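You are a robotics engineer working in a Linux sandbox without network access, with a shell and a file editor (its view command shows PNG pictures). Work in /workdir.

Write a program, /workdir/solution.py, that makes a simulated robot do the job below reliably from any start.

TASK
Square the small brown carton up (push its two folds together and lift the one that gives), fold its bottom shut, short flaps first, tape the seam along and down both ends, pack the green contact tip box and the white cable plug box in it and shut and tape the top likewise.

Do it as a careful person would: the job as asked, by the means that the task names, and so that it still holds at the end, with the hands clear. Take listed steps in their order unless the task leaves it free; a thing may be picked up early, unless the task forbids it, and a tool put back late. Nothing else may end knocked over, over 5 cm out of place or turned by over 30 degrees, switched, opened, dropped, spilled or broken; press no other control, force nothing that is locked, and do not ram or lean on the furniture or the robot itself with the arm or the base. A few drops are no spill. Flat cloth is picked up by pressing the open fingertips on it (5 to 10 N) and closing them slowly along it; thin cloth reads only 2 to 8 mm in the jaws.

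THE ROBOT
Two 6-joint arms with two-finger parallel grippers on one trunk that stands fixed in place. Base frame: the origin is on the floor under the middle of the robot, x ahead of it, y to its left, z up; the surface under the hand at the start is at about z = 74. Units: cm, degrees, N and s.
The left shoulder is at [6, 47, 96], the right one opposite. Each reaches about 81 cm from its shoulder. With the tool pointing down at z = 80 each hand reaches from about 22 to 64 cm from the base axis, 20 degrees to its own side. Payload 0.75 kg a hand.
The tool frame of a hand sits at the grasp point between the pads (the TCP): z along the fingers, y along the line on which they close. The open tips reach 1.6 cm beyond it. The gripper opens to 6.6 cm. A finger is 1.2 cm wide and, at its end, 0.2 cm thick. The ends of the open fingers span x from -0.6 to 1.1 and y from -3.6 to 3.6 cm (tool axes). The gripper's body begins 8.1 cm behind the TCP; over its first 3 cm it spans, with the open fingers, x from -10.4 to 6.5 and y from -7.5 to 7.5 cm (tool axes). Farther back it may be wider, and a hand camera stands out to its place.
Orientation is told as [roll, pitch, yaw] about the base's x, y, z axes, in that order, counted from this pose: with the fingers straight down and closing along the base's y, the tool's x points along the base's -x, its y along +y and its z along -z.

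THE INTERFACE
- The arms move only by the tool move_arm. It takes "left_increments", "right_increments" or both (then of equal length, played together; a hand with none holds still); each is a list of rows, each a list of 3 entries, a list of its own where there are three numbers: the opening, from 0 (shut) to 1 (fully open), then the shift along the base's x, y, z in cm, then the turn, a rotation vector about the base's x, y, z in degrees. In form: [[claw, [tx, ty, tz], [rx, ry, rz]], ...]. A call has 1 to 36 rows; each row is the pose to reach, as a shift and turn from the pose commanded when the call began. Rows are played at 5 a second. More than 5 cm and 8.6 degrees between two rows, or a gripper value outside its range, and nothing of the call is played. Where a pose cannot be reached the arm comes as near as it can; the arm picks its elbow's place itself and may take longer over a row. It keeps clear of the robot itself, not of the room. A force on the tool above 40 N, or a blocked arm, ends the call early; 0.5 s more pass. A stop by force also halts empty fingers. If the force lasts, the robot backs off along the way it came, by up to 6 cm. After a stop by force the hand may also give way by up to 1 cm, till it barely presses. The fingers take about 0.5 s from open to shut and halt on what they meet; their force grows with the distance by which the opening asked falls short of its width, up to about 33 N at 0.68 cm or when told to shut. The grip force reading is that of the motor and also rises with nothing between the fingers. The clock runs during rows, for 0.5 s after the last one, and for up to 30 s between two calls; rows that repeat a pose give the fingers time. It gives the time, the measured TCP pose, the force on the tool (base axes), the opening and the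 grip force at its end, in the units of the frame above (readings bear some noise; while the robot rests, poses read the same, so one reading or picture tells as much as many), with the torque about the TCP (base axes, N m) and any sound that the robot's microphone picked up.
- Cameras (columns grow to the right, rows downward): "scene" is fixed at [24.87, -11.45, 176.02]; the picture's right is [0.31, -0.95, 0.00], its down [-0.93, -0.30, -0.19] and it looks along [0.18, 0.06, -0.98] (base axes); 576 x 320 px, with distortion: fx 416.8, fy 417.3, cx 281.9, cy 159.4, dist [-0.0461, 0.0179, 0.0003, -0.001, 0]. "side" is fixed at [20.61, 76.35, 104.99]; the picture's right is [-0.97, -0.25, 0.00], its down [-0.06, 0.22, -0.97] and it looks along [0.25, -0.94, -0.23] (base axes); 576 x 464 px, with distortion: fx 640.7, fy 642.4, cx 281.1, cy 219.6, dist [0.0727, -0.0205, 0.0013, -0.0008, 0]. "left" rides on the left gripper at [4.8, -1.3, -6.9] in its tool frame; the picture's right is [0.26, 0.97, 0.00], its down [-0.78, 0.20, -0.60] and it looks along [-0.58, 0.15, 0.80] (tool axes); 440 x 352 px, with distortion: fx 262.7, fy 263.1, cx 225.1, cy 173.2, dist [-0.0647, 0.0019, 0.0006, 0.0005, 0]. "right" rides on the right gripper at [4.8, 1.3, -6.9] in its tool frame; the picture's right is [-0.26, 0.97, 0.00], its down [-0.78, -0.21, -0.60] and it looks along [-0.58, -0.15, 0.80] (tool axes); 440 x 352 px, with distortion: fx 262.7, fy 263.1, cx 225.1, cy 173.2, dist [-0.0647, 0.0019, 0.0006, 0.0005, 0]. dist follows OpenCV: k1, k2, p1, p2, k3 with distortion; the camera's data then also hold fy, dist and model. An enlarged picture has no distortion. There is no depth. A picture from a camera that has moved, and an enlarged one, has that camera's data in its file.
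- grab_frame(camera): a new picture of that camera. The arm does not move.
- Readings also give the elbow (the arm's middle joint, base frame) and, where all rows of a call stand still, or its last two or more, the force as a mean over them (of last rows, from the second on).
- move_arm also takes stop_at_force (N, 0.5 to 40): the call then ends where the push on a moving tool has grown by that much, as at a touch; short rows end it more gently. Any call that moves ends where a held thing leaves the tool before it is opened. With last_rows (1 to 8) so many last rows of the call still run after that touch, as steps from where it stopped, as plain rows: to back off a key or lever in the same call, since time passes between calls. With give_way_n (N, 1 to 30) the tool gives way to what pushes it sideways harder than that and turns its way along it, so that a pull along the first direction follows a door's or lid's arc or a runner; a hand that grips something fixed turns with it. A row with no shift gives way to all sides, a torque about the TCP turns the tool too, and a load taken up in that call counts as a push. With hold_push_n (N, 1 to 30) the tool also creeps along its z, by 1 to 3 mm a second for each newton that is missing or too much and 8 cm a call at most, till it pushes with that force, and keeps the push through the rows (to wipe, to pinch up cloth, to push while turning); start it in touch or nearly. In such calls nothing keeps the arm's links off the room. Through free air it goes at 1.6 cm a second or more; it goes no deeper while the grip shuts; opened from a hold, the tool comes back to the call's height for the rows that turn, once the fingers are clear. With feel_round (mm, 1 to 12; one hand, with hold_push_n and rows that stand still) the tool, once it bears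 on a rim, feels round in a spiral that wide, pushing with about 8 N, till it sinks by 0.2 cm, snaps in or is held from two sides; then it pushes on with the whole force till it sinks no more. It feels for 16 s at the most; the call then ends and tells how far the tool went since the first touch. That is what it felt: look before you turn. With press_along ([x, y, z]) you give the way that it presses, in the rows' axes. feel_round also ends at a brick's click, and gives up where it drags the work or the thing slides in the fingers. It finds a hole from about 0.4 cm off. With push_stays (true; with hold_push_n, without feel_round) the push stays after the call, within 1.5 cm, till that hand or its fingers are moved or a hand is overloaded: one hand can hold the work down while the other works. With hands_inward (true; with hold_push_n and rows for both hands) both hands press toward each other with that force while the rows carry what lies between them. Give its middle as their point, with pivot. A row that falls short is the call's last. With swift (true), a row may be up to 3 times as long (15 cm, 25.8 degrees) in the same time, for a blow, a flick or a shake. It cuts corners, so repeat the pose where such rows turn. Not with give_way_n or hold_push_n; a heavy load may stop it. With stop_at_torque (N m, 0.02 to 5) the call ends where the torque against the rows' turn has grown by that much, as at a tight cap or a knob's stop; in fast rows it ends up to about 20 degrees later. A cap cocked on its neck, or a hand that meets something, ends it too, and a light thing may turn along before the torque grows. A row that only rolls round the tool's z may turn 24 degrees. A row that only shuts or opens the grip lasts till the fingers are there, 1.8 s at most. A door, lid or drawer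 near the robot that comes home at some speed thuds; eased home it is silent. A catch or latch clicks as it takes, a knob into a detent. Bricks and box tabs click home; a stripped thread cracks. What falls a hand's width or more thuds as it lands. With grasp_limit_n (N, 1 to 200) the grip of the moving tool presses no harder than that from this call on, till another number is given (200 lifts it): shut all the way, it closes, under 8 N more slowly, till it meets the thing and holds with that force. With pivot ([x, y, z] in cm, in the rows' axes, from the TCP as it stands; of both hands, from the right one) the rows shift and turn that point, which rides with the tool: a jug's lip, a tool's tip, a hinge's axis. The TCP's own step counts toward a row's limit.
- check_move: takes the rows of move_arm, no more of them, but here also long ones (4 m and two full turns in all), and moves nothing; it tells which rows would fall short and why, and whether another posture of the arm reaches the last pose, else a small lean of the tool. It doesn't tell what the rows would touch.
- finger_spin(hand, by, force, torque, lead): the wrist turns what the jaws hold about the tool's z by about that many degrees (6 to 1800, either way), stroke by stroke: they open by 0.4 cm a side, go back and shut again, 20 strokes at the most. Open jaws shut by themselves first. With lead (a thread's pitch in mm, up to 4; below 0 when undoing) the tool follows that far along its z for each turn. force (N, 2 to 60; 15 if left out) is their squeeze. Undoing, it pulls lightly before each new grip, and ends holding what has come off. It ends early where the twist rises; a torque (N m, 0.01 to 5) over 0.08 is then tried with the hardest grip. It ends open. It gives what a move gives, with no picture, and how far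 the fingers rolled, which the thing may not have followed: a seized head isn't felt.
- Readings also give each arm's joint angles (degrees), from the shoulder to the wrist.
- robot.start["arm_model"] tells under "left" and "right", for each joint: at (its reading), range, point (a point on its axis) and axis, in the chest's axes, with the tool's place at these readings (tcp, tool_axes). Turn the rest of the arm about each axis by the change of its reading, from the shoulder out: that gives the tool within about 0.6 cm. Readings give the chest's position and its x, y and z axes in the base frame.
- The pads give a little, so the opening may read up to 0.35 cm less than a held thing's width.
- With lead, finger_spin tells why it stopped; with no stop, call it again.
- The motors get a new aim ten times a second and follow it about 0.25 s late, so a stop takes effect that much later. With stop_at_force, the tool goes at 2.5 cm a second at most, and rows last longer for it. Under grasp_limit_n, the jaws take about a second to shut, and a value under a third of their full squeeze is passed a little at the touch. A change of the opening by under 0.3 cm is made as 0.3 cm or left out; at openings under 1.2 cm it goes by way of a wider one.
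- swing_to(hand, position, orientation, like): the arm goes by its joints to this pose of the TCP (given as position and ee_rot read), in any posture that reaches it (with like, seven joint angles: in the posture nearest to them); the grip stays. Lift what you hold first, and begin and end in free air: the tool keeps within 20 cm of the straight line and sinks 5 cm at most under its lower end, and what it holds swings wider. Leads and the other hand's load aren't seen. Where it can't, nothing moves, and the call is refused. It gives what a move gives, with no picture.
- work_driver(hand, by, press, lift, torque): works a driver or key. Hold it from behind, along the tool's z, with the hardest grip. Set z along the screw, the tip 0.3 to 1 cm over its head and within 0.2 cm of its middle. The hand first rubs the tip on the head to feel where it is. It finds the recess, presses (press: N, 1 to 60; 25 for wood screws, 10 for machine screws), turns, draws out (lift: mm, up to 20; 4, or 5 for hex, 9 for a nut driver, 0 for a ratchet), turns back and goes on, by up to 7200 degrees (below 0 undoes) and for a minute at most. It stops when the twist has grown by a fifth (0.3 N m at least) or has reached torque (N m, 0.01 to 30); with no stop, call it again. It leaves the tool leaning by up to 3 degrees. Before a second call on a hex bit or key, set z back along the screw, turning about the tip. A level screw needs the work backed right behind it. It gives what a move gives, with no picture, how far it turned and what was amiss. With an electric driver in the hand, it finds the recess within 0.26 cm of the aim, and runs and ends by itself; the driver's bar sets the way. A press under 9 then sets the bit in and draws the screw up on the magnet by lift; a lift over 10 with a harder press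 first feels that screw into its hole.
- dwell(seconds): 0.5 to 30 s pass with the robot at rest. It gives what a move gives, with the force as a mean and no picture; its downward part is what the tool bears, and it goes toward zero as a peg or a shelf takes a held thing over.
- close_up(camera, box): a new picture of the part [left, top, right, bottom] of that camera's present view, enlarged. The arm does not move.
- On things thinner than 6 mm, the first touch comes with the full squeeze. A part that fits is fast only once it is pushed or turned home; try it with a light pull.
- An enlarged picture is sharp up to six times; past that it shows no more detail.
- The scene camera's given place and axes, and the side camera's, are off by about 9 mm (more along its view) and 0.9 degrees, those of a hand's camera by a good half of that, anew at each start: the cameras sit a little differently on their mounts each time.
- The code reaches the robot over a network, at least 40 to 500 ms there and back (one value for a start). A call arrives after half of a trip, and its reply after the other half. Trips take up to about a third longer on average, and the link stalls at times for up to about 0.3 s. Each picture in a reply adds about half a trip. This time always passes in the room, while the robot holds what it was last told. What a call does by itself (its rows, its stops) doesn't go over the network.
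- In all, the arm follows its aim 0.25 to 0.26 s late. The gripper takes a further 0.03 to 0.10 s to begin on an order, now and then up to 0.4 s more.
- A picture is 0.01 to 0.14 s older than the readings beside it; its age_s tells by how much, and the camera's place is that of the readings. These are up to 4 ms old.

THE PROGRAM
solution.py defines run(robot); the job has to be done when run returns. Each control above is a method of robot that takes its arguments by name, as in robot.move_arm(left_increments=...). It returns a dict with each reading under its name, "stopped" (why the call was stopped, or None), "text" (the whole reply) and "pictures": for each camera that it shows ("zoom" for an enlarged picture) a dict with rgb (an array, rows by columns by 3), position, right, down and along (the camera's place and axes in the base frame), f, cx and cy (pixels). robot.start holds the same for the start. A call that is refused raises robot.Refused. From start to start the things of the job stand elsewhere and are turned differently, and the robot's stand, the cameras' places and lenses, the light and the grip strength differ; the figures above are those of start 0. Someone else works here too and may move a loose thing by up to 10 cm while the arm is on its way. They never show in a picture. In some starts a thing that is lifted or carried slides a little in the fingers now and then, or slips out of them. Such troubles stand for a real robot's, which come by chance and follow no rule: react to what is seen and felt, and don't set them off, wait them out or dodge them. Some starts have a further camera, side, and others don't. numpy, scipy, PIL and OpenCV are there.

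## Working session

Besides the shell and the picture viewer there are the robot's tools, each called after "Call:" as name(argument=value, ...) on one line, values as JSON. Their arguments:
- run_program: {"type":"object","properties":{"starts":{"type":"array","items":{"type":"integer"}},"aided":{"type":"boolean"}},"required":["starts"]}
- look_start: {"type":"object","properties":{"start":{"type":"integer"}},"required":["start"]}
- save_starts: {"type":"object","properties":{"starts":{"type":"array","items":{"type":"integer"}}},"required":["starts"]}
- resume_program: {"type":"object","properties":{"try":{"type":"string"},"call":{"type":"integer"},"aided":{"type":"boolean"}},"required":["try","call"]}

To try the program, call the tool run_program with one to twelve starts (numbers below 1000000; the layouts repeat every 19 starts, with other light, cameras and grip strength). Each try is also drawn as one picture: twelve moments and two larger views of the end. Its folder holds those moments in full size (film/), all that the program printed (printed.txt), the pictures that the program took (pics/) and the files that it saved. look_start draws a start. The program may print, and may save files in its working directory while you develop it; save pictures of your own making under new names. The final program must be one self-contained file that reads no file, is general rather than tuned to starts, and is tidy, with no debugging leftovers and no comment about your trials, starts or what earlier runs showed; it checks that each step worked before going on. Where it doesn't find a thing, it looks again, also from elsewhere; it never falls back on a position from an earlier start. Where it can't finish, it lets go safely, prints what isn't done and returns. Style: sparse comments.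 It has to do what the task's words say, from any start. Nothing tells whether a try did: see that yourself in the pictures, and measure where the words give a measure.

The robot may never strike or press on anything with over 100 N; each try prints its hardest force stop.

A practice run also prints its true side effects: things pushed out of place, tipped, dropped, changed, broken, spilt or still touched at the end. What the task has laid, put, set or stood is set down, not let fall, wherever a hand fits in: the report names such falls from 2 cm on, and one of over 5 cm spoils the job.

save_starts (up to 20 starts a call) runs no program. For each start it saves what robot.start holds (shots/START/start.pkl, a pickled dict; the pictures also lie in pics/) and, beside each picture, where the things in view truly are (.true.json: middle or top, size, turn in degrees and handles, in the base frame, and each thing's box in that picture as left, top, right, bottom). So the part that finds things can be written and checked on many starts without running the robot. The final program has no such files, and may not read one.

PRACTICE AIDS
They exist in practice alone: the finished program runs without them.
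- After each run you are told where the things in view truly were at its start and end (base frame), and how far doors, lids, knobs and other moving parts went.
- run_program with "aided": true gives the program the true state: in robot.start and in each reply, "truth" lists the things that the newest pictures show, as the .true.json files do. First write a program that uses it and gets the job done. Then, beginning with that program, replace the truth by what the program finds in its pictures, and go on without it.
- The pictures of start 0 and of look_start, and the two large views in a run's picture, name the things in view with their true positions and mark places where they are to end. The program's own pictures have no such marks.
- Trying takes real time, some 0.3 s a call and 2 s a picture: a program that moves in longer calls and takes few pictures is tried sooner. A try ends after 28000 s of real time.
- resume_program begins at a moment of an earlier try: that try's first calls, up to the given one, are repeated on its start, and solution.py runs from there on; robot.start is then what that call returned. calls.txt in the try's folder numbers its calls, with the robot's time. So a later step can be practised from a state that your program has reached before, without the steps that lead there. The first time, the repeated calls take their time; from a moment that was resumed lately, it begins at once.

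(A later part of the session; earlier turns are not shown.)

View /workdir/m1.png

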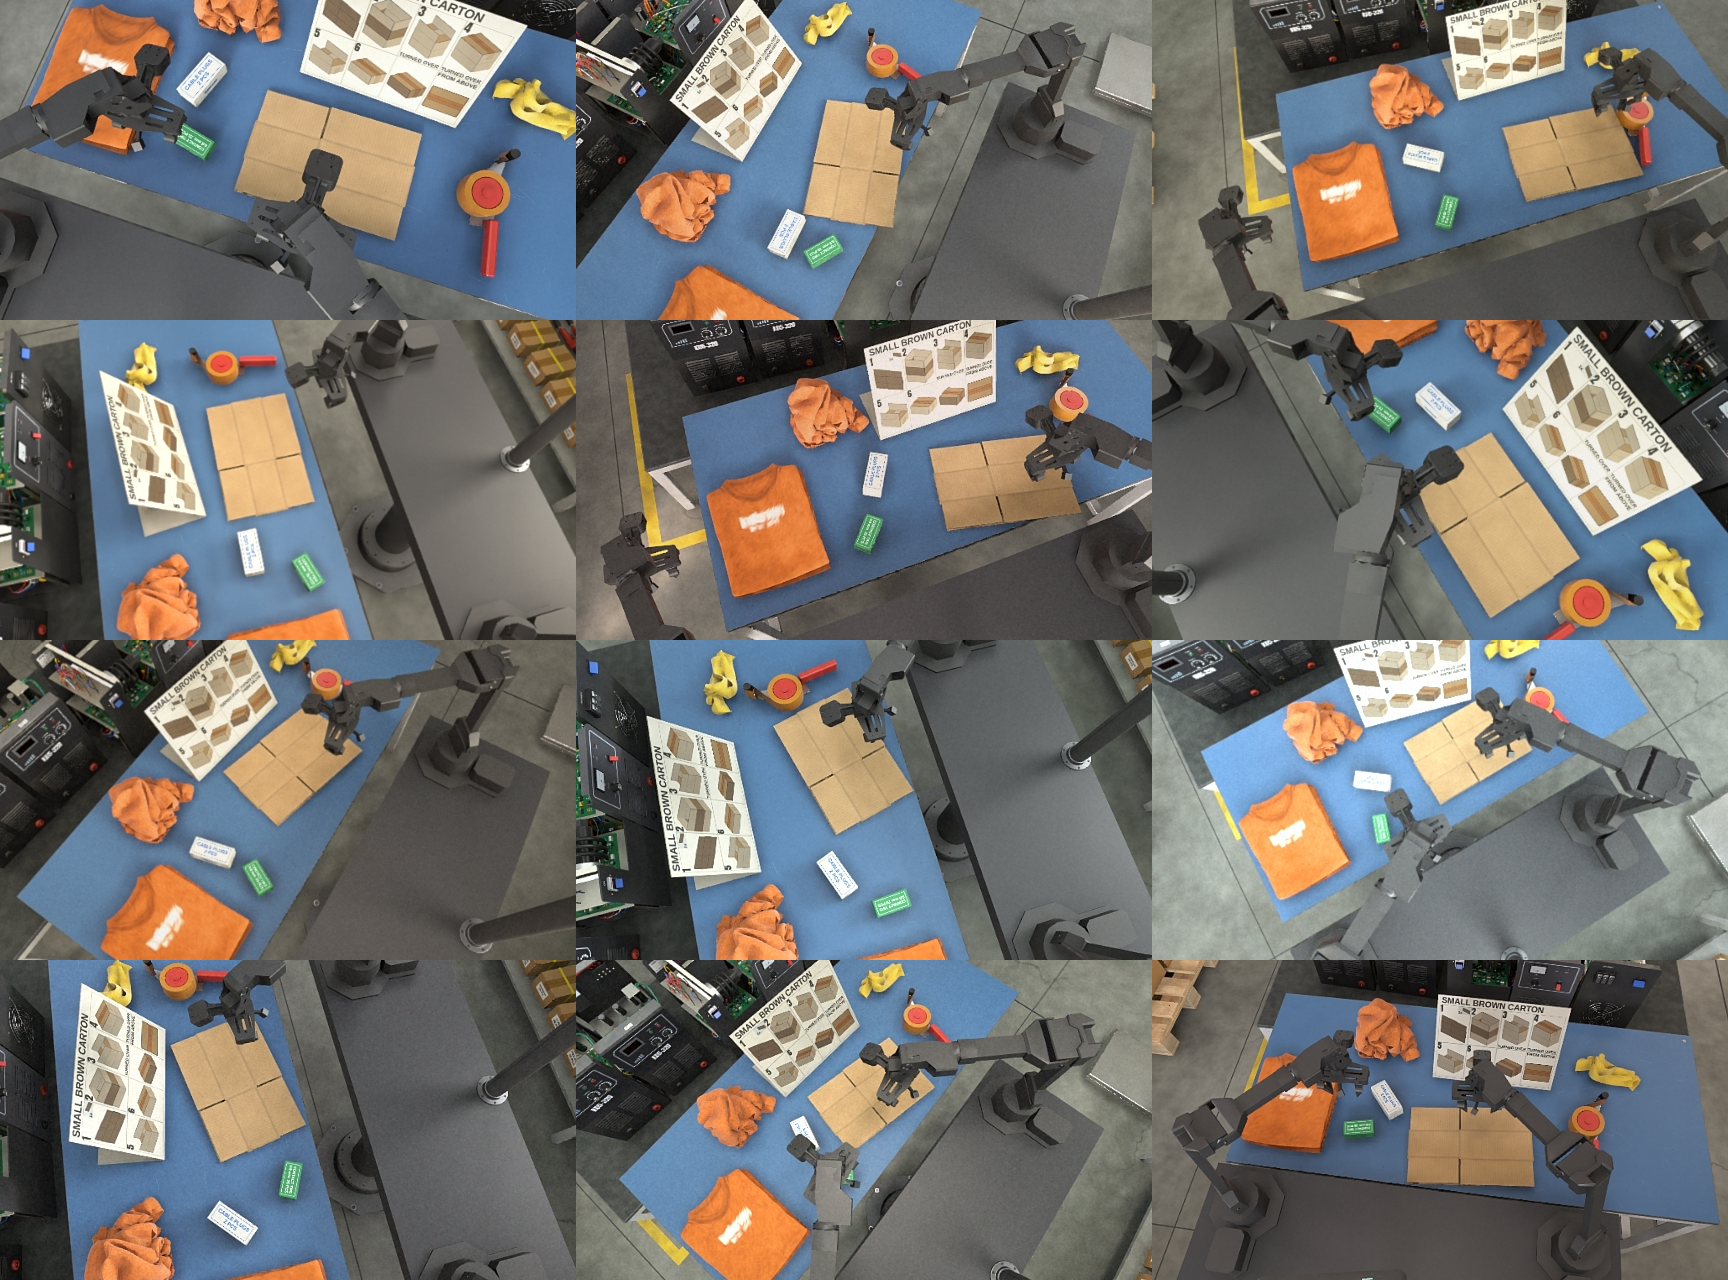

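View /workdir/m2.png

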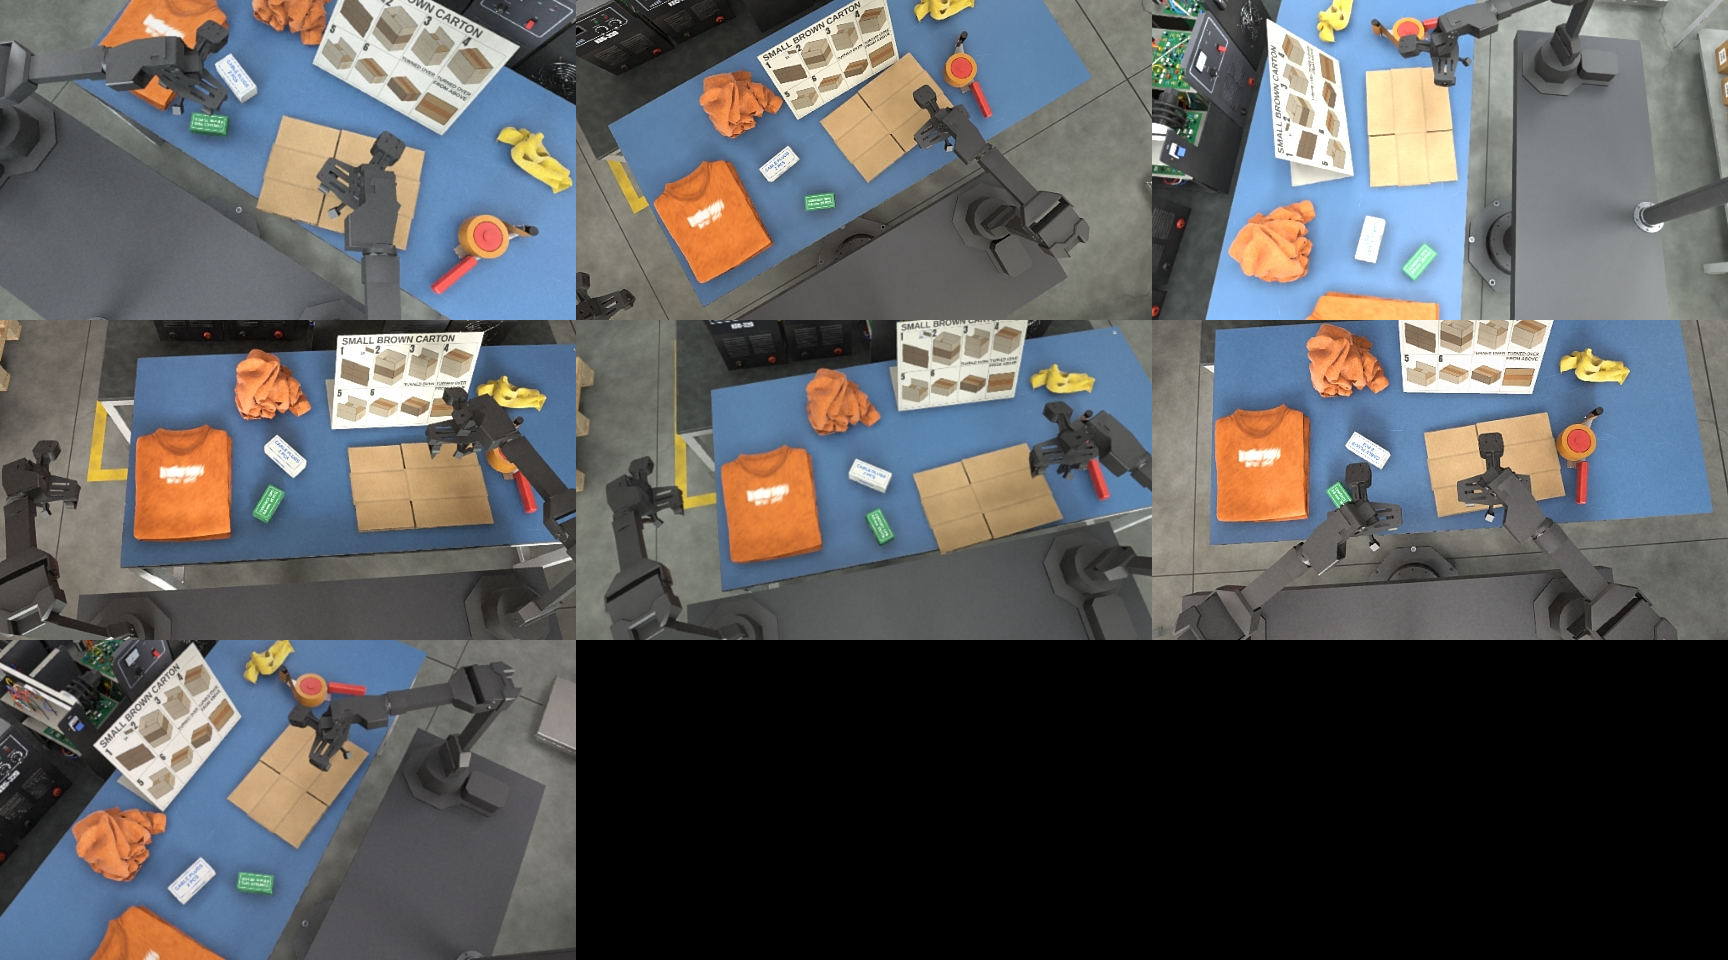

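```bash
cd /workdir; python3 -c "
import json,glob,pickle
import numpy as np
names=set()
for s in range(19):
    T={}
    for f in glob.glob(f'shots/{s}/pics/*.true.json'):
        for t in json.load(open(f))['things']:
            T[t['name']]=t; names.add(t['name'])
    st=pickle.load(open(f'shots/{s}/start.pkl','rb'))
    print('==',s, 'L',st['left_position'],'R',st['right_position'], list(st['pictures']), 'scene',st['pictures']['scene']['position'], st['pictures']['scene']['f'], 'side', st['pictures'].get('side',{}).get('position'), st['arm_model']['left']['point'][1], st['chest position'])
    for n,t in T.items():
        if 'size' in t and 'shirt' not in n: print('   ',n,t.get('centre',t.get('top')),t['size'],t['yaw'],t.get('handles',''))
print(names)
"
cat > solution.py <<'E'
import numpy as np
def run(robot):
    print(robot.start.keys())
    r=robot.move_arm(left_increments=[[1,[-1*i,2*i,1*i],[0,0,0]] for i in range(1,11)],right_increments=[[1,[-0.5*i,-1.0*i,0.5*i],[0,0,0]] for i in range(1,11)])
    print(r['text'])
    print(r.keys(), r['pictures'].keys())
    r=robot.grab_frame(camera='scene')
    print(r['text'])
    r=robot.close_up(camera='scene',box=[295,0,535,135])
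    print(r['text'])
    print({k:(v.shape if k=='rgb' else v) for k,v in r['pictures']['zoom'].items()})
    r=robot.close_up(camera='scene',box=[430,140,560,290])
    r=robot.close_up(camera='side',box=[230,160,410,250])
    r=robot.close_up(camera='side',box=[0,80,240,300])
    r=robot.close_up(camera='side',box=[120,220,390,350])
    r=robot.close_up(camera='scene',box=[225,80,435,250])
E
```

```text
== 0 L [37.51, 18.46, 99.96] R [26.21, -12.44, 108.0] ['scene', 'right', 'left', 'side'] scene [ 24.87 -11.45 176.02] 416.8 side [ 20.61  76.35 104.99] [6.0, 47.0, 0.0] [0.0, 0.0, 96.01]
    small brown carton [46.1, -7.1, 74.2] [24.0, 10.1, 0.4] -90.0 
    green contact tip box [40.8, 17.8, 75.7] [10.0, 5.0, 3.5] 77.0 
    small brown carton inside [41.7, -7.1, 82.8] [22.8, 15.8] -90.0 
    white cable plug box [56.5, 21.0, 76.2] [12.5, 5.5, 4.5] -20.0 
== 1 L [33.38, 70.69, 98.08] R [37.8, -17.87, 100.54] ['scene', 'right', 'left', 'side'] scene [ 27.85  33.32 193.66] 416.8 side [ -22.32 -145.18  130.4 ] [6.0, 47.0, 0.0] [-0.0, -0.02, 95.99]
    green contact tip box [46.7, 13.8, 75.7] [10.0, 5.0, 3.5] 57.0 
    small brown carton inside [44.1, -10.1, 82.8] [22.8, 15.8] -72.0 
    white cable plug box [58.4, 14.1, 76.2] [12.5, 5.5, 4.5] 93.0 
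== 2 L [38.42, 62.82, 94.06] R [45.43, -37.35, 101.2] ['scene', 'right', 'left', 'side'] scene [  6.63  22.01 191.35] 376.0 side [ 18.17 -96.06 124.3 ] [6.0, 47.0, 0.0] [0.0, 0.0, 95.99]
    green contact tip box [36.7, 11.3, 75.7] [10.0, 5.0, 3.5] 149.0 
    small brown carton inside [41.6, -26.4, 82.8] [22.8, 15.8] -94.0 
    white cable plug box [56.5, 13.4, 76.2] [12.5, 5.5, 4.5] 59.0 
    red tape gun [47.9, -60.8, 76.9] [30.7, 12.5, 5.8] -24.0 [[38.7, -58.5, 76.9]]
== 3 L [35.69, 67.62, 96.55] R [34.29, -23.94, 103.34] ['scene', 'right', 'left', 'side'] scene [ 60.4   33.83 195.67] 416.8 side [ 50.7  -91.78 120.47] [6.0, 47.0, 0.0] [0.01, 0.01, 96.0]
    green contact tip box [48.6, 15.7, 75.7] [10.0, 5.0, 3.5] 107.0 
    small brown carton inside [49.5, -16.7, 82.8] [22.8, 15.8] -91.0 
    white cable plug box [63.1, 6.2, 76.2] [12.5, 5.5, 4.5] -92.0 
== 4 L [39.32, 60.82, 94.03] R [31.09, -32.64, 100.0] ['scene', 'right', 'left', 'side'] scene [  3.36  23.52 190.54] 416.8 side [-25.52  76.5  132.28] [6.0, 47.0, 0.0] [-0.02, -0.01, 96.0]
    small brown carton [42.5, -26.7, 74.2] [24.0, 10.1, 0.4] -103.0 
    green contact tip box [38.2, 9.6, 75.7] [10.0, 5.0, 3.5] 139.0 
    small brown carton inside [38.2, -25.8, 82.8] [22.8, 15.8] -103.0 
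    white cable plug box [54.9, 1.2, 76.2] [12.5, 5.5, 4.5] -30.0 
== 5 L [34.17, 9.1, 99.74] R [30.89, -17.29, 107.28] ['scene', 'right', 'left', 'side'] scene [ 29.89 -31.57 174.92] 384.6 side [ -16.6  -108.66  133.33] [6.0, 47.0, 0.0] [0.0, 0.0, 95.99]
    green contact tip box [41.3, 15.6, 75.7] [10.0, 5.0, 3.5] 108.0 
    small brown carton inside [46.5, -16.0, 82.8] [22.8, 15.8] -90.0 
    white cable plug box [55.7, 9.4, 76.2] [12.5, 5.5, 4.5] -78.0 
== 6 L [35.06, 68.75, 102.04] R [35.2, -22.51, 102.26] ['scene', 'right', 'left', 'side'] scene [ 17.08  36.32 193.88] 395.7 side [  5.21 108.54 117.56] [6.0, 47.0, 0.0] [-0.0, -0.0, 96.0]
    small brown carton [52.7, -16.5, 74.2] [24.0, 10.1, 0.4] -105.0 
    green contact tip box [38.6, 15.8, 75.7] [10.0, 5.0, 3.5] 153.0 
    small brown carton inside [48.4, -15.3, 82.8] [22.8, 15.8] -105.0 
    white cable plug box [54.5, 16.6, 76.2] [12.5, 5.5, 4.5] -166.0 
== 7 L [33.9, 70.16, 99.86] R [37.82, -17.75, 99.85] ['scene', 'right', 'left', 'side'] scene [ 52.24  27.08 194.15] 416.8 side [  20.86 -117.53  130.58] [6.0, 47.0, 0.0] [-0.01, -0.02, 95.98]
    green contact tip box [42.8, 25.3, 75.7] [10.0, 5.0, 3.5] 3.0 
    small brown carton inside [38.3, -13.9, 82.8] [22.8, 15.8] -75.0 
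    white cable plug box [55.4, 13.8, 76.2] [12.5, 5.5, 4.5] 111.0 
    red tape gun [53.2, -48.1, 76.9] [30.7, 12.5, 5.8] 10.0 [[44.3, -51.5, 76.9]]
== 8 L [28.3, 6.6, 107.16] R [39.25, -24.48, 102.34] ['scene', 'right', 'left', 'side'] scene [ 27.51   3.85 179.76] 286.5 side [ 46.21  75.01 118.35] [6.0, 47.0, 0.0] [-0.0, 0.0, 96.01]
    small brown carton [48.9, -16.8, 74.2] [24.0, 10.1, 0.4] -89.0 
    green contact tip box [37.9, 17.2, 75.7] [10.0, 5.0, 3.5] 162.0 
    small brown carton inside [44.4, -16.9, 82.8] [22.8, 15.8] -89.0 
    white cable plug box [54.4, 11.9, 76.2] [12.5, 5.5, 4.5] 53.0 
    red tape gun [46.5, -58.0, 76.9] [30.7, 12.5, 5.8] 9.0 [[37.5, -61.1, 76.9]]
    carton leaflet [78.9, -17.9, 87.3] [42.0, 19.3, 26.5] -104.0 
== 9 L [34.68, 69.04, 96.77] R [44.55, -25.69, 99.25] ['scene', 'right', 'left', 'side'] scene [ 48.97  28.77 194.28] 416.8 side [  9.32 -81.96 117.  ] [6.0, 47.0, 0.0] [-0.0, 0.0, 96.02]
    green contact tip box [40.5, 10.5, 75.7] [10.0, 5.0, 3.5] 66.0 
    small brown carton inside [43.4, -14.3, 82.8] [22.8, 15.8] -79.0 
    white cable plug box [58.4, 18.2, 76.2] [12.5, 5.5, 4.5] 133.0 
== 10 L [34.29, 8.94, 101.78] R [36.8, -19.78, 100.72] ['scene', 'right', 'left', 'side'] scene [ 27.3    8.94 171.49] 276.9 side [-10.56  48.23 107.88] [6.0, 47.0, 0.0] [0.02, -0.01, 95.99]
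    small brown carton [49.6, -15.4, 74.2] [24.0, 10.1, 0.4] -103.0 
    green contact tip box [36.6, 8.1, 75.7] [10.0, 5.0, 3.5] 41.0 
    small brown carton inside [45.3, -14.4, 82.8] [22.8, 15.8] -103.0 
    white cable plug box [55.5, 4.6, 76.2] [12.5, 5.5, 4.5] -23.0 
== 11 L [36.49, 20.54, 103.89] R [38.54, -16.11, 98.62] ['scene', 'right', 'left', 'side'] scene [-14.97 -10.56 203.87] 416.8 side [ 13.73 -88.   109.55] [6.0, 47.0, 0.0] [0.01, 0.0, 96.0]
    small brown carton [36.2, -7.4, 74.2] [24.0, 10.1, 0.4] -84.0 
    green contact tip box [37.4, 21.5, 75.7] [10.0, 5.0, 3.5] 102.0 
    small brown carton inside [31.7, -7.8, 82.8] [22.8, 15.8] -84.0 
    white cable plug box [49.2, 14.2, 76.2] [12.5, 5.5, 4.5] -141.0 
    carton leaflet [71.0, -21.0, 87.3] [42.0, 19.3, 26.5] -90.0 
== 12 L [34.95, 5.9, 102.19] R [34.06, -30.89, 100.27] ['scene', 'right', 'left', 'side'] scene [ 19.82 -24.97 173.93] 369.3 side [  13.93 -127.92  130.53] [6.0, 47.0, 0.0] [-0.01, -0.0, 96.01]
    small brown carton [39.8, -21.4, 74.2] [24.0, 10.1, 0.4] -73.0 
    green contact tip box [36.1, 9.2, 75.7] [10.0, 5.0, 3.5] 115.0 
    small brown carton inside [35.6, -22.7, 82.8] [22.8, 15.8] -73.0 
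    white cable plug box [51.3, 10.4, 76.2] [12.5, 5.5, 4.5] -111.0 
== 13 L [40.03, 58.97, 94.2] R [37.01, -42.66, 99.68] ['scene', 'right', 'left', 'side'] scene [ 33.85 -15.14 200.35] 366.1 side [-91.66 116.89 146.03] [6.0, 47.0, 0.0] [-0.0, -0.0, 95.99]
    small brown carton [49.5, -30.1, 74.2] [24.0, 10.1, 0.4] -82.0 
    green contact tip box [37.1, -3.1, 75.7] [10.0, 5.0, 3.5] -113.0 
    small brown carton inside [45.1, -30.7, 82.8] [22.8, 15.8] -82.0 
    white cable plug box [55.0, 2.5, 76.2] [12.5, 5.5, 4.5] -81.0 
    red tape gun [48.5, -68.5, 76.9] [30.7, 12.5, 5.8] -7.0 [[39.0, -69.0, 76.9]]
== 14 L [36.15, 67.01, 97.04] R [41.02, -30.3, 102.53] ['scene', 'right', 'left', 'side'] scene [ 42.23  25.26 195.3 ] 399.1 side [-39.61  58.28 121.28] [6.0, 47.0, 0.0] [0.02, -0.01, 96.01]
    small brown carton [49.6, -18.6, 74.2] [24.0, 10.1, 0.4] -81.0 
    green contact tip box [44.0, 16.5, 75.7] [10.0, 5.0, 3.5] -127.0 
    small brown carton inside [45.2, -19.3, 82.8] [22.8, 15.8] -81.0 
    white cable plug box [58.8, 11.3, 76.2] [12.5, 5.5, 4.5] 82.0 
    red tape gun [51.3, -61.6, 76.9] [30.7, 12.5, 5.8] 18.0 [[42.9, -66.2, 76.9]]
== 15 L [38.6, 62.36, 94.08] R [45.34, -33.54, 98.12] ['scene', 'right', 'left', 'side'] scene [  1.89  12.31 191.75] 416.8 side [ 10.94 -93.61 125.58] [6.0, 47.0, 0.0] [-0.01, 0.0, 96.02]
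    green contact tip box [41.9, 11.4, 75.7] [10.0, 5.0, 3.5] -32.0 
    small brown carton inside [41.5, -26.0, 82.8] [22.8, 15.8] -90.0 
    white cable plug box [56.7, 5.6, 76.2] [12.5, 5.5, 4.5] -138.0 
    carton leaflet [76.0, -31.0, 87.3] [42.0, 19.3, 26.5] -90.0 
== 16 L [39.68, 59.87, 94.38] R [29.13, -34.81, 106.04] ['scene', 'right', 'left', 'side'] scene [  1.56  15.84 189.75] 382.1 side [ 13.06 -89.92 131.83] [6.0, 47.0, 0.0] [0.0, 0.01, 95.99]
    green contact tip box [30.8, 4.5, 75.7] [10.0, 5.0, 3.5] -165.0 
    small brown carton inside [29.3, -23.0, 82.8] [22.8, 15.8] -85.0 
    white cable plug box [47.7, 4.1, 76.2] [12.5, 5.5, 4.5] -125.0 
== 17 L [35.25, 3.62, 101.23] R [39.1, -23.36, 102.03] ['scene', 'right', 'left', 'side'] scene [ 33.54 -10.52 180.48] 340.6 side [ -4.26 -83.7  119.61] [6.0, 47.0, 0.0] [0.0, -0.02, 96.01]
    small brown carton [50.1, -22.5, 74.2] [24.0, 10.1, 0.4] -84.0 
    green contact tip box [42.6, 16.6, 75.7] [10.0, 5.0, 3.5] -147.0 
    small brown carton inside [45.7, -23.0, 82.8] [22.8, 15.8] -84.0 
    white cable plug box [57.3, 8.2, 76.2] [12.5, 5.5, 4.5] 55.0 
    red tape gun [52.0, -57.3, 76.9] [30.7, 12.5, 5.8] -10.0 [[42.5, -57.4, 76.9]]
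== 18 L [37.87, 64.18, 98.25] R [35.67, -27.32, 100.53] ['scene', 'right', 'left', 'side'] scene [ 22.07  24.85 194.26] 416.8 side [  1.21  99.26 117.72] [6.0, 47.0, 0.0] [0.01, -0.0, 96.0]
    small brown carton [45.6, -22.7, 74.2] [24.0, 10.1, 0.4] -98.0 
    green contact tip box [39.2, 6.0, 75.7] [10.0, 5.0, 3.5] 23.0 
    small brown carton inside [41.1, -22.0, 82.8] [22.8, 15.8] -98.0 
    white cable plug box [55.3, 14.1, 76.2] [12.5, 5.5, 4.5] -105.0 
{'small brown carton inside', 'small brown carton left bottom flap', 'small brown carton back top flap', 'small brown carton', 'small brown carton back bottom flap', 'folded orange t-shirt', 'small brown carton left wall', 'small brown carton back wall', 'red tape gun', 'small brown carton front bottom flap', 'small brown carton right bottom flap', 'white cable plug box', 'small brown carton right wall', 'carton leaflet', 'green contact tip box', 'small brown carton right top flap', 'small brown carton front top flap', 'small brown carton left top flap'}
```

Call:
run_program(starts=[0], aided=true)

```text
start 0: the program ran to its end; ended at 4 s after 8 calls; force stops 0; side effects: none; picture: runs/002_start0/film.png
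truly, at the start (base frame, cm): small brown carton middle [46.1, -7.1, 74.2], turned -90.0 degrees; green contact tip box middle [40.8, 17.8, 75.7], turned 77.0 degrees; small brown carton inside top [41.7, -7.1, 82.8], turned -90.0 degrees; white cable plug box middle [56.5, 21.0, 76.2], turned -20.0 degrees; small brown carton left bottom flap middle [37.1, -3.7, 74.9], turned to 0.0 degrees (shut 90.0, open 0.0); small brown carton left wall middle [46.1, -3.6, 74.9], turned to 2.0 degrees (shut 90.0, open 0.0); small brown carton front bottom flap middle [36.8, -7.2, 74.2], turned to 0.0 degrees (shut 90.0, open 0.0); small brown carton back bottom flap middle [36.9, -24.2, 75.2], turned to 0.0 degrees (shut 90.0, open 0.0); small brown carton left top flap middle [55.1, -3.5, 74.9], turned to 0.0 degrees (shut 90.0, open 0.0); folded orange t-shirt middle [51.0, 46.6, 76.9], turned -89.0 degrees; folded orange t-shirt middle [51.6, 45.8, 74.9], turned -91.0 degrees; small brown carton back wall middle [46.3, -24.1, 75.2], turned to 178.0 degrees (shut 90.0, open 0.0); small brown carton front top flap middle [55.5, -7.1, 74.2], turned to 0.0 degrees (shut 90.0, open 0.0)
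truly, at the end (base frame, cm): small brown carton middle [46.1, -7.1, 74.2], turned -90.0 degrees; green contact tip box middle [40.8, 17.8, 75.7], turned 77.0 degrees; small brown carton inside top [41.7, -7.1, 82.8], turned -90.0 degrees; white cable plug box middle [56.5, 21.0, 76.2], turned -20.0 degrees; small brown carton back bottom flap middle [36.9, -24.2, 75.2], turned to 0.0 degrees (shut 90.0, open 0.0); folded orange t-shirt middle [51.0, 46.6, 76.9], turned -89.0 degrees; folded orange t-shirt middle [51.6, 45.8, 74.9], turned -91.0 degrees; small brown carton front bottom flap middle [36.8, -7.2, 74.2], turned to 0.0 degrees (shut 90.0, open 0.0)
truly, parts that move: small brown carton left bottom flap turns from 90 (shut) to 0 (open) degrees: 0 at the start, 0 to 0 on the way, 0 at the end; small brown carton left wall turns from 90 (shut) to 0 (open) degrees: 2 at the start, 2 to 2 on the way, 2 at the end; small brown carton front bottom flap turns from 90 (shut) to 0 (open) degrees: 0 at the start, 0 to 0 on the way, 0 at the end; small brown carton back bottom flap turns from 90 (shut) to 0 (open) degrees: 0 at the start, 0 to 0 on the way, 0 at the end; small brown carton left top flap turns from 90 (shut) to 0 (open) degrees: 0 at the start, 0 to 0 on the way, 0 at the end; small brown carton back wall turns from 90 (shut) to 0 (open) degrees: 178 at the start, 178 to 178 on the way, 178 at the end; small brown carton front top flap turns from 90 (shut) to 0 (open) degrees: 0 at the start, 0 to 0 on the way, 0 at the end
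dict_keys(['stopped', 'text', 'clock', 'left_position', 'left_ee_rot', 'left_ft_force', 'left_moment', 'left_grip_width', 'left_finger_force', 'left_joint angles', 'left_elbow', 'right_position', 'right_ee_rot', 'right_ft_force', 'right_moment', 'right_grip_width', 'right_finger_force', 'right_joint angles', 'right_elbow', 'chest position', 'chest axes', 'truth', 'pictures', 'arm_model'])
clock: 2.6
left_position: [27.96, 38.18, 110.28]
left_ee_rot: [0.1, 0.5, -0.1]
left_ft_force: [3.6, -1.4, 2.3]
left_moment: [-0.05, -0.15, 0.04]
left_grip_width: 6.61
left_finger_force: 0.1
left_joint angles: [21.8, -22.2, 0.0, 104.2, 0.1, 98.7, 21.7]
left_elbow: [0.62, 49.21, 126.0]
right_position: [21.6, -21.95, 112.87]
right_ee_rot: [-0.7, 0.4, 0.0]
right_ft_force: [2.9, 4.1, 2.5]
right_moment: [0.15, -0.11, -0.03]
right_grip_width: 6.61
right_finger_force: 0.0
right_joint angles: [58.1, -10.4, 0.0, 88.3, 0.0, 102.9, 58.1]
right_elbow: [6.2, -46.6, 126.59]
left joints allow a turn about the tool's z of: [190.0, -150.0]
right joints allow a turn about the tool's z of: [110.0, -230.0]
chest position: [0.0, 0.0, 96.01]
chest axes: [[1.0, 0.0, 0.0], [0.0, 1.0, 0.0], [0.0, 0.0, 1.0]]
dict_keys(['stopped', 'text', 'clock', 'left_position', 'left_ee_rot', 'left_ft_force', 'left_moment', 'left_grip_width', 'left_finger_force', 'left_joint angles', 'left_elbow', 'right_position', 'right_ee_rot', 'right_ft_force', 'right_moment', 'right_grip_width', 'right_finger_force', 'right_joint angles', 'right_elbow', "left joints allow a turn about the tool's z of", "right joints allow a turn about the tool's z of", 'chest position', 'chest axes', 'truth', 'pictures']) dict_keys([])
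taken
2.31 times; it has an f, cx and cy of its own
{'position': array([ 24.87, -11.45, 176.02]), 'right': array([ 0.3061, -0.952 ,  0.    ]), 'down': array([-0.9344, -0.3004, -0.1912]), 'along': array([ 0.182 ,  0.0585, -0.9815]), 'f': 964.7, 'cx': -26.7, 'cy': 376.4, 'age_s': 0.053, 'rgb': (320, 576, 3)}
```

```bash
cd /workdir; ls -R runs/002_start0; cat runs/002_start0/calls.txt
```

```text
runs/002_start0:
calls.txt
film
film.png
pics
printed.txt
solution.py

runs/002_start0/film:
00_0s.png
01_0s.png
02_0s.png
03_3s.png
04_3s.png
05_3s.png
06_3s.png
07_3s.png
08_3s.png
09_4s.png
10_4s.png
11_4s.png

runs/002_start0/pics:
000_left.json
000_left.png
000_right.json
000_right.png
000_scene.json
000_scene.png
000_side.json
000_side.png
002_scene.json
002_scene.png
003_zoom.json
003_zoom.png
004_zoom.json
004_zoom.png
005_zoom.json
005_zoom.png
006_zoom.json
006_zoom.png
007_zoom.json
007_zoom.png
008_zoom.json
008_zoom.png
1 2.6 s move_arm
2 2.6 s grab_frame
3 2.8 s close_up
4 2.9 s close_up
5 3.0 s close_up
6 3.1 s close_up
7 3.2 s close_up
8 3.5 s close_up
```

View /workdir/runs/002_start0/film.png

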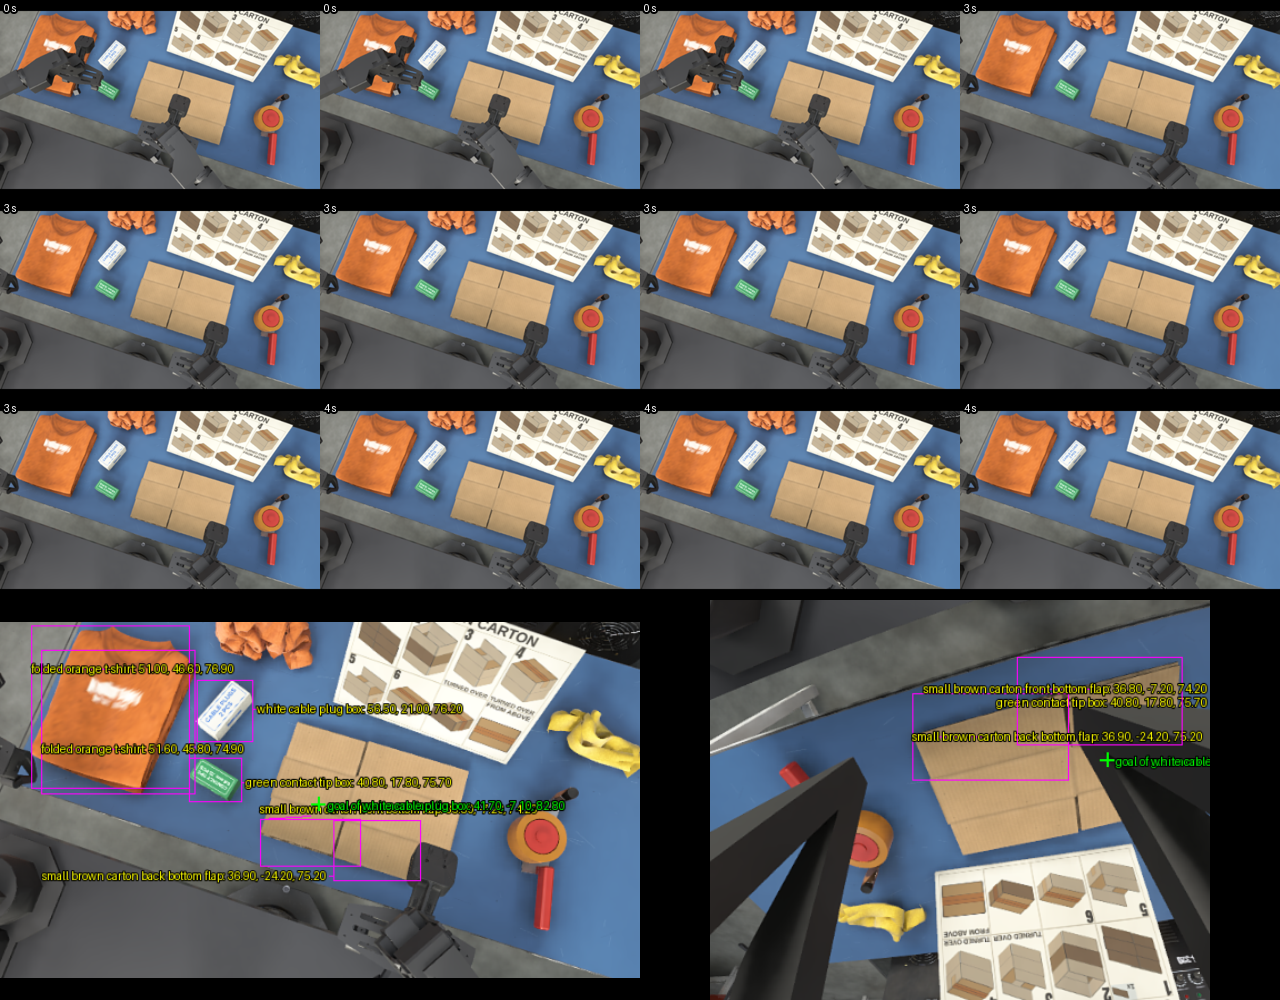

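```bash
cd /workdir; cat > mont.py <<'E'
import sys
from PIL import Image, ImageDraw
def mont(files,out,cols=3,scale=1.0):
    ims=[Image.open(f).convert('RGB') for f in files]
    ims=[i.resize((int(i.width*scale),int(i.height*scale)),Image.LANCZOS) for i in ims]
    w=max(i.width for i in ims);h=max(i.height for i in ims)
    rows=(len(ims)+cols-1)//cols
    W=Image.new('RGB',(w*cols,h*rows))
    d=ImageDraw.Draw(W)
    for k,i in enumerate(ims):
        W.paste(i,((k%cols)*w,(k//cols)*h))
        d.text(((k%cols)*w+3,(k//cols)*h+3),files[k].split('/')[-1],fill=(255,255,0))
    W.save(out)
if __name__=='__main__':
    mont(sys.argv[4:],sys.argv[1],int(sys.argv[2]),float(sys.argv[3]))
E
python3 mont.py m1.png 3 1.0 runs/002_start0/pics/*zoom.png
```

```text
(no output)
```

View /workdir/m1.png

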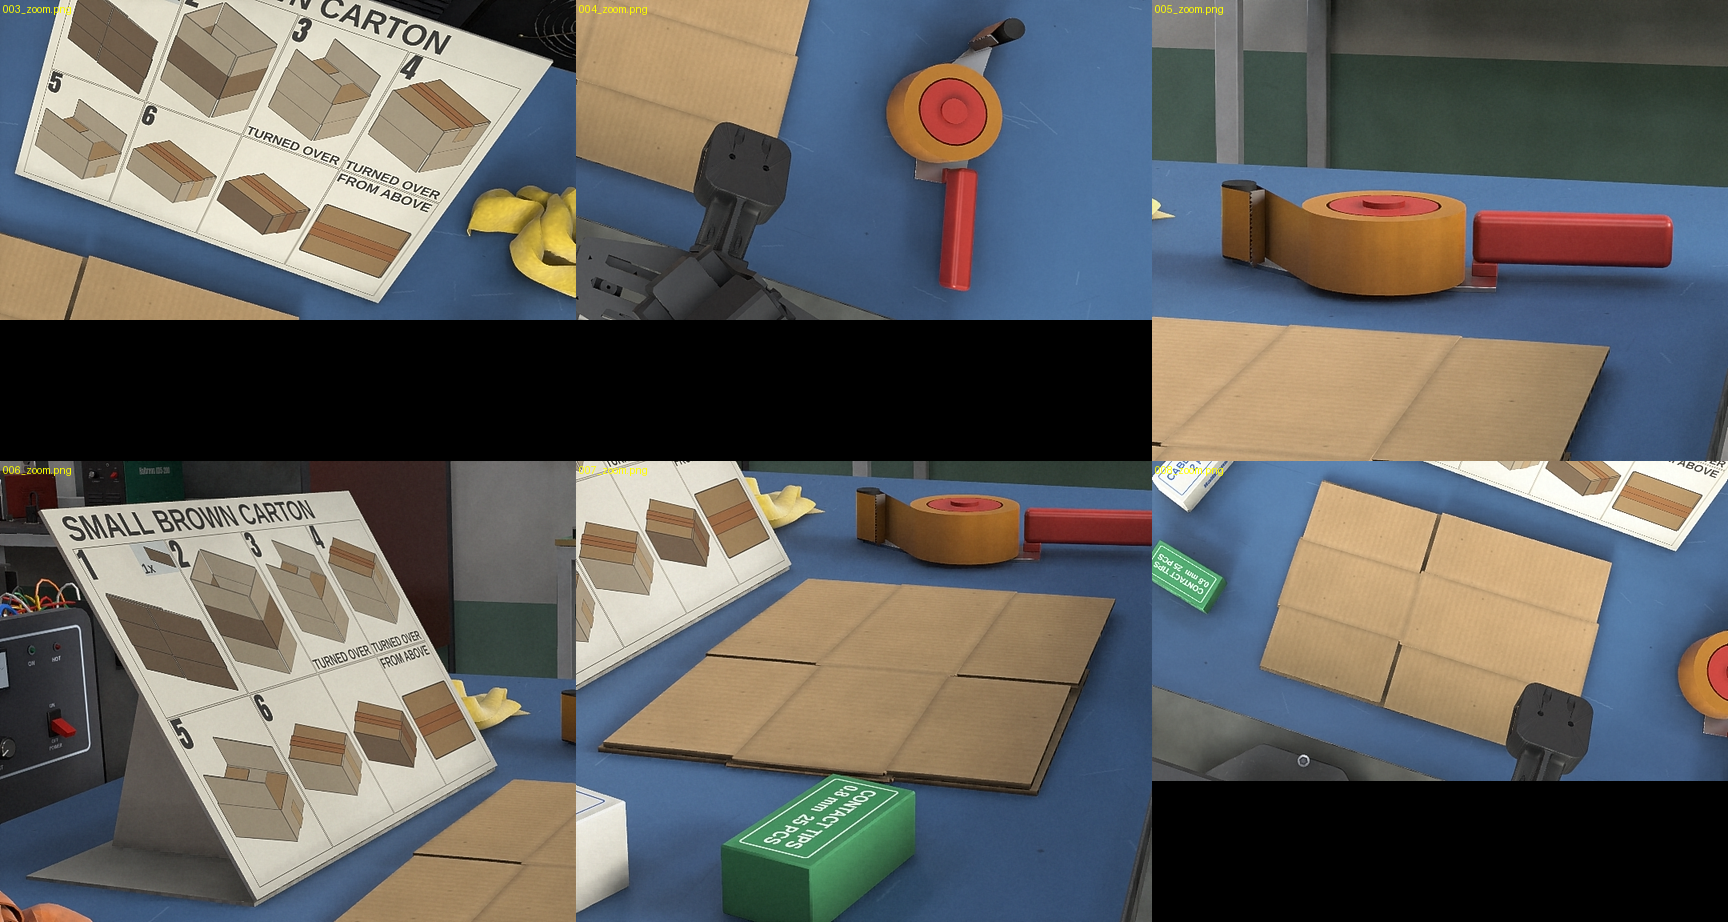

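```bash
mkdir -p /workdir/dev; cd /workdir; mv mont.py dev/; cat > dev/lib0.py <<'E'
import numpy as np, cv2, time, pickle, json
from scipy.spatial.transform import Rotation as Rot, Slerp
np.set_printoptions(precision=2, suppress=True, linewidth=200)
R0 = np.diag([-1.0, 1.0, -1.0])
X, Y, Z = np.eye(3)
def V(*a): return np.array(a, float)
def unit(v): v = np.asarray(v, float); return v / np.linalg.norm(v)
def rot(axis, deg): return Rot.from_rotvec(unit(axis) * np.radians(deg)).as_matrix()
def rvec(R): return np.degrees(Rot.from_matrix(R).as_rotvec())
def from_rpy(a): return Rot.from_euler('xyz', a, degrees=True).as_matrix() @ R0
def to_rpy(R): return Rot.from_matrix(R @ R0.T).as_euler('xyz', degrees=True)
def frame(z, x=None, y=None):
    z = unit(z)
    if x is not None:
        x = unit(np.asarray(x, float) - z * np.dot(x, z)); y = np.cross(z, x)
    else:
        y = unit(np.asarray(y, float) - z * np.dot(y, z)); x = np.cross(y, z)
    return np.column_stack([x, y, z])
def hd(deg): return V(np.cos(np.radians(deg)), np.sin(np.radians(deg)), 0)
def aim(az, lean, roll=0):
    "fingers lean from straight down toward azimuth az; camera on the upper/outer side at roll 0"
    return rot(Z, az) @ rot(Y, -lean) @ R0 @ rot(Z, roll)
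HANDS = ('left', 'right')
class Bot:
    def __init__(s, robot, cmd=None):
        s.robot = robot; s.r = robot.start
        s.cmd = {h: [s.pos(h), s.ori(h), min(1, s.r[h + '_grip_width'] / 6.61)] for h in HANDS}
        if cmd: s.cmd = {h: [np.array(c[0]), np.array(c[1]), c[2]] for h, c in cmd.items()}
        s.n = 0
    def pos(s, h): return np.array(s.r[h + '_position'], float)
    def ori(s, h): return from_rpy(s.r[h + '_ee_rot'])
    def force(s, h): return np.array(s.r[h + '_ft_force'], float)
    def show(s, tag=''):
        for h in HANDS:
            c = s.cmd[h]
            print(f"{tag} t={s.r['clock']} {h[0]} p={s.pos(h)} e={s.pos(h)-c[0]} er={rvec(s.ori(h)@c[1].T)} F={s.force(h)} w={s.r[h+'_grip_width']} q={s.r[h+'_joint angles']}")
    def call(s, name, **kw):
        r = getattr(s.robot, name)(**kw); s.n += 1
        if 'left_position' in r: s.r = r
        return r
    def play(s, rows, **kw):
        n = max(len(v) for v in rows.values())
        for h in rows: rows[h] = rows[h] + [rows[h][-1]] * (n - len(rows[h]))
        for i in range(0, n, 36):
            a = {}
            for h, v in rows.items():
                p0, R_, _ = s.cmd[h]
                a[h + '_increments'] = [[float(g), [float(x) for x in p - p0], [float(x) for x in rvec(R @ R_.T)]] for p, R, g in v[i:i + 36]]
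            r = s.call('move_arm', **a, **kw)
            for h, v in rows.items(): s.cmd[h] = list(v[i:i + 36][-1])
            extra = [l for l in r['text'].split('\n') if not l.startswith(('clock', 'left_', 'right_', 'chest', 'left joints', 'right joints'))]
            if extra: print('  >>', extra)
            if r['stopped']:
                print('  stopped:', r['stopped'])
                for h in rows: s.cmd[h][0], s.cmd[h][1] = s.pos(h), s.ori(h)
                return False
        return True
    def go(s, left=None, right=None, v=2.5, w=7.0, n=None, **kw):
        "left/right: list of (p,R,g) waypoints (None keeps)"
        ways = {h: (t if isinstance(t, list) else [t]) for h, t in (('left', left), ('right', right)) if t is not None}
        cur = {h: list(s.cmd[h]) for h in ways}; rows = {h: [] for h in ways}
        for k in range(max(len(t) for t in ways.values())):
            nx = {}
            for h, t in ways.items():
                t = t[min(k, len(t) - 1)]; t = list(t) + [None] * (3 - len(t))
                nx[h] = [c if a is None else (np.asarray(a, float) if j < 2 else a) for j, (a, c) in enumerate(zip(t, cur[h]))]
            m = n or max(1, *[int(np.ceil(max(np.linalg.norm(nx[h][0] - cur[h][0]) / v, np.linalg.norm(rvec(nx[h][1] @ cur[h][1].T)) / w) - 1e-6)) for h in ways])
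            for h in ways:
                d = Rot.from_matrix(nx[h][1] @ cur[h][1].T).as_rotvec()
                for i in range(1, m + 1):
                    rows[h].append((cur[h][0] + (nx[h][0] - cur[h][0]) * i / m, Rot.from_rotvec(d * i / m).as_matrix() @ cur[h][1], nx[h][2]))
            cur = nx
        return s.play(rows, **kw)
    def grab(s, cam):
        r = s.call('grab_frame', camera=cam); s.truth = r.get('truth'); return r['pictures'][cam]
    def zoom(s, cam, box):
        r = s.call('close_up', camera=cam, box=[int(b) for b in box]); s.truth = r.get('truth'); return r['pictures']['zoom']
    def zoom_at(s, cam, P, size):
        p = s.robot.start['pictures'].get(cam) if hasattr(s, 'cams') is False else s.cams[cam]
        u = project(p, P); d = np.dot(np.asarray(P) - p['position'], p['along']); hw = size / 2 * p['f'] / d
        H, W = p['rgb'].shape[:2]; hh = hw * H / W
        return s.zoom(cam, [max(0, u[0] - hw), max(0, u[1] - hh), min(W, u[0] + hw), min(H, u[1] + hh)])
    def mark(s, tag):
        print('MARK', tag, s.n, json.dumps({h: [np.round(c[0], 4).tolist(), np.round(c[1], 6).tolist(), c[2]] for h, c in s.cmd.items()}))
def project(p, P):
    d = np.asarray(P, float) - p['position']
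    x, y = d @ p['right'] / (d @ p['along']), d @ p['down'] / (d @ p['along'])
    k = p.get('dist')
    if k is not None:
        r2 = x * x + y * y; a = 1 + k[0] * r2 + k[1] * r2 * r2
        x, y = x * a + 2 * k[2] * x * y + k[3] * (r2 + 2 * x * x), y * a + k[2] * (r2 + 2 * y * y) + 2 * k[3] * x * y
    return np.stack([p['cx'] + p['f'] * x, p['cy'] + p.get('fy', p['f']) * y], -1)
def things(b):
    t = b.truth
    if isinstance(t, dict): t = t.get('things', t)
    return {x['name'].replace('small brown carton', 'c').strip(): x for x in t}
def tell(b, tag=''):
    T = things(b)
    print(tag, 'TRUTH', '; '.join(f"{n}:{x['now']}" if 'now' in x else f"{n}:{x.get('centre', x.get('top'))} yaw{x.get('yaw')} tilt{x.get('tilt')}" for n, x in sorted(T.items()) if 'shirt' not in n))
E
cat > dev/mk.sh <<'E'
#!/bin/bash
cd /workdir; cat dev/lib0.py - > solution.py; python3 -c "import ast;ast.parse(open('solution.py').read())"
E
chmod +x dev/mk.sh
dev/mk.sh <<'E'
def run(robot):
    b=Bot(robot)
    print(robot.start['truth'])
    G=V(53.2,-48.1,76.9); d=hd(10); n=hd(100)
    head=G+d*13
    b.go(right=(head+V(-6,0,14),aim(0,0),1)); b.show()
    b.grab('right'); tell(b)
    b.grab('scene'); tell(b)
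    b.go(right=(head+V(3,0,6),aim(0,25),1)); b.show()
    b.grab('right'); b.zoom('right',[110,60,330,236])
    b.go(right=(G+V(-8,0,10),aim(0,25),1)); b.show()
    b.grab('right')
    b.go(right=(head+V(0,5,8),aim(-60,30),1)); b.show()
    b.grab('right')
    b.go(right=(head+V(0,-5,8),aim(60,30),1)); b.show()
    b.grab('right')
    b.go(right=(V(35,-20,105),aim(30,0),1)); b.show()
    b.zoom_at('scene',G,60); tell(b)
    b.zoom_at('scene',head,25)
    b.zoom_at('side',G,40)
    b.zoom_at('side',head,20)
E
```

```text
(no output)
```

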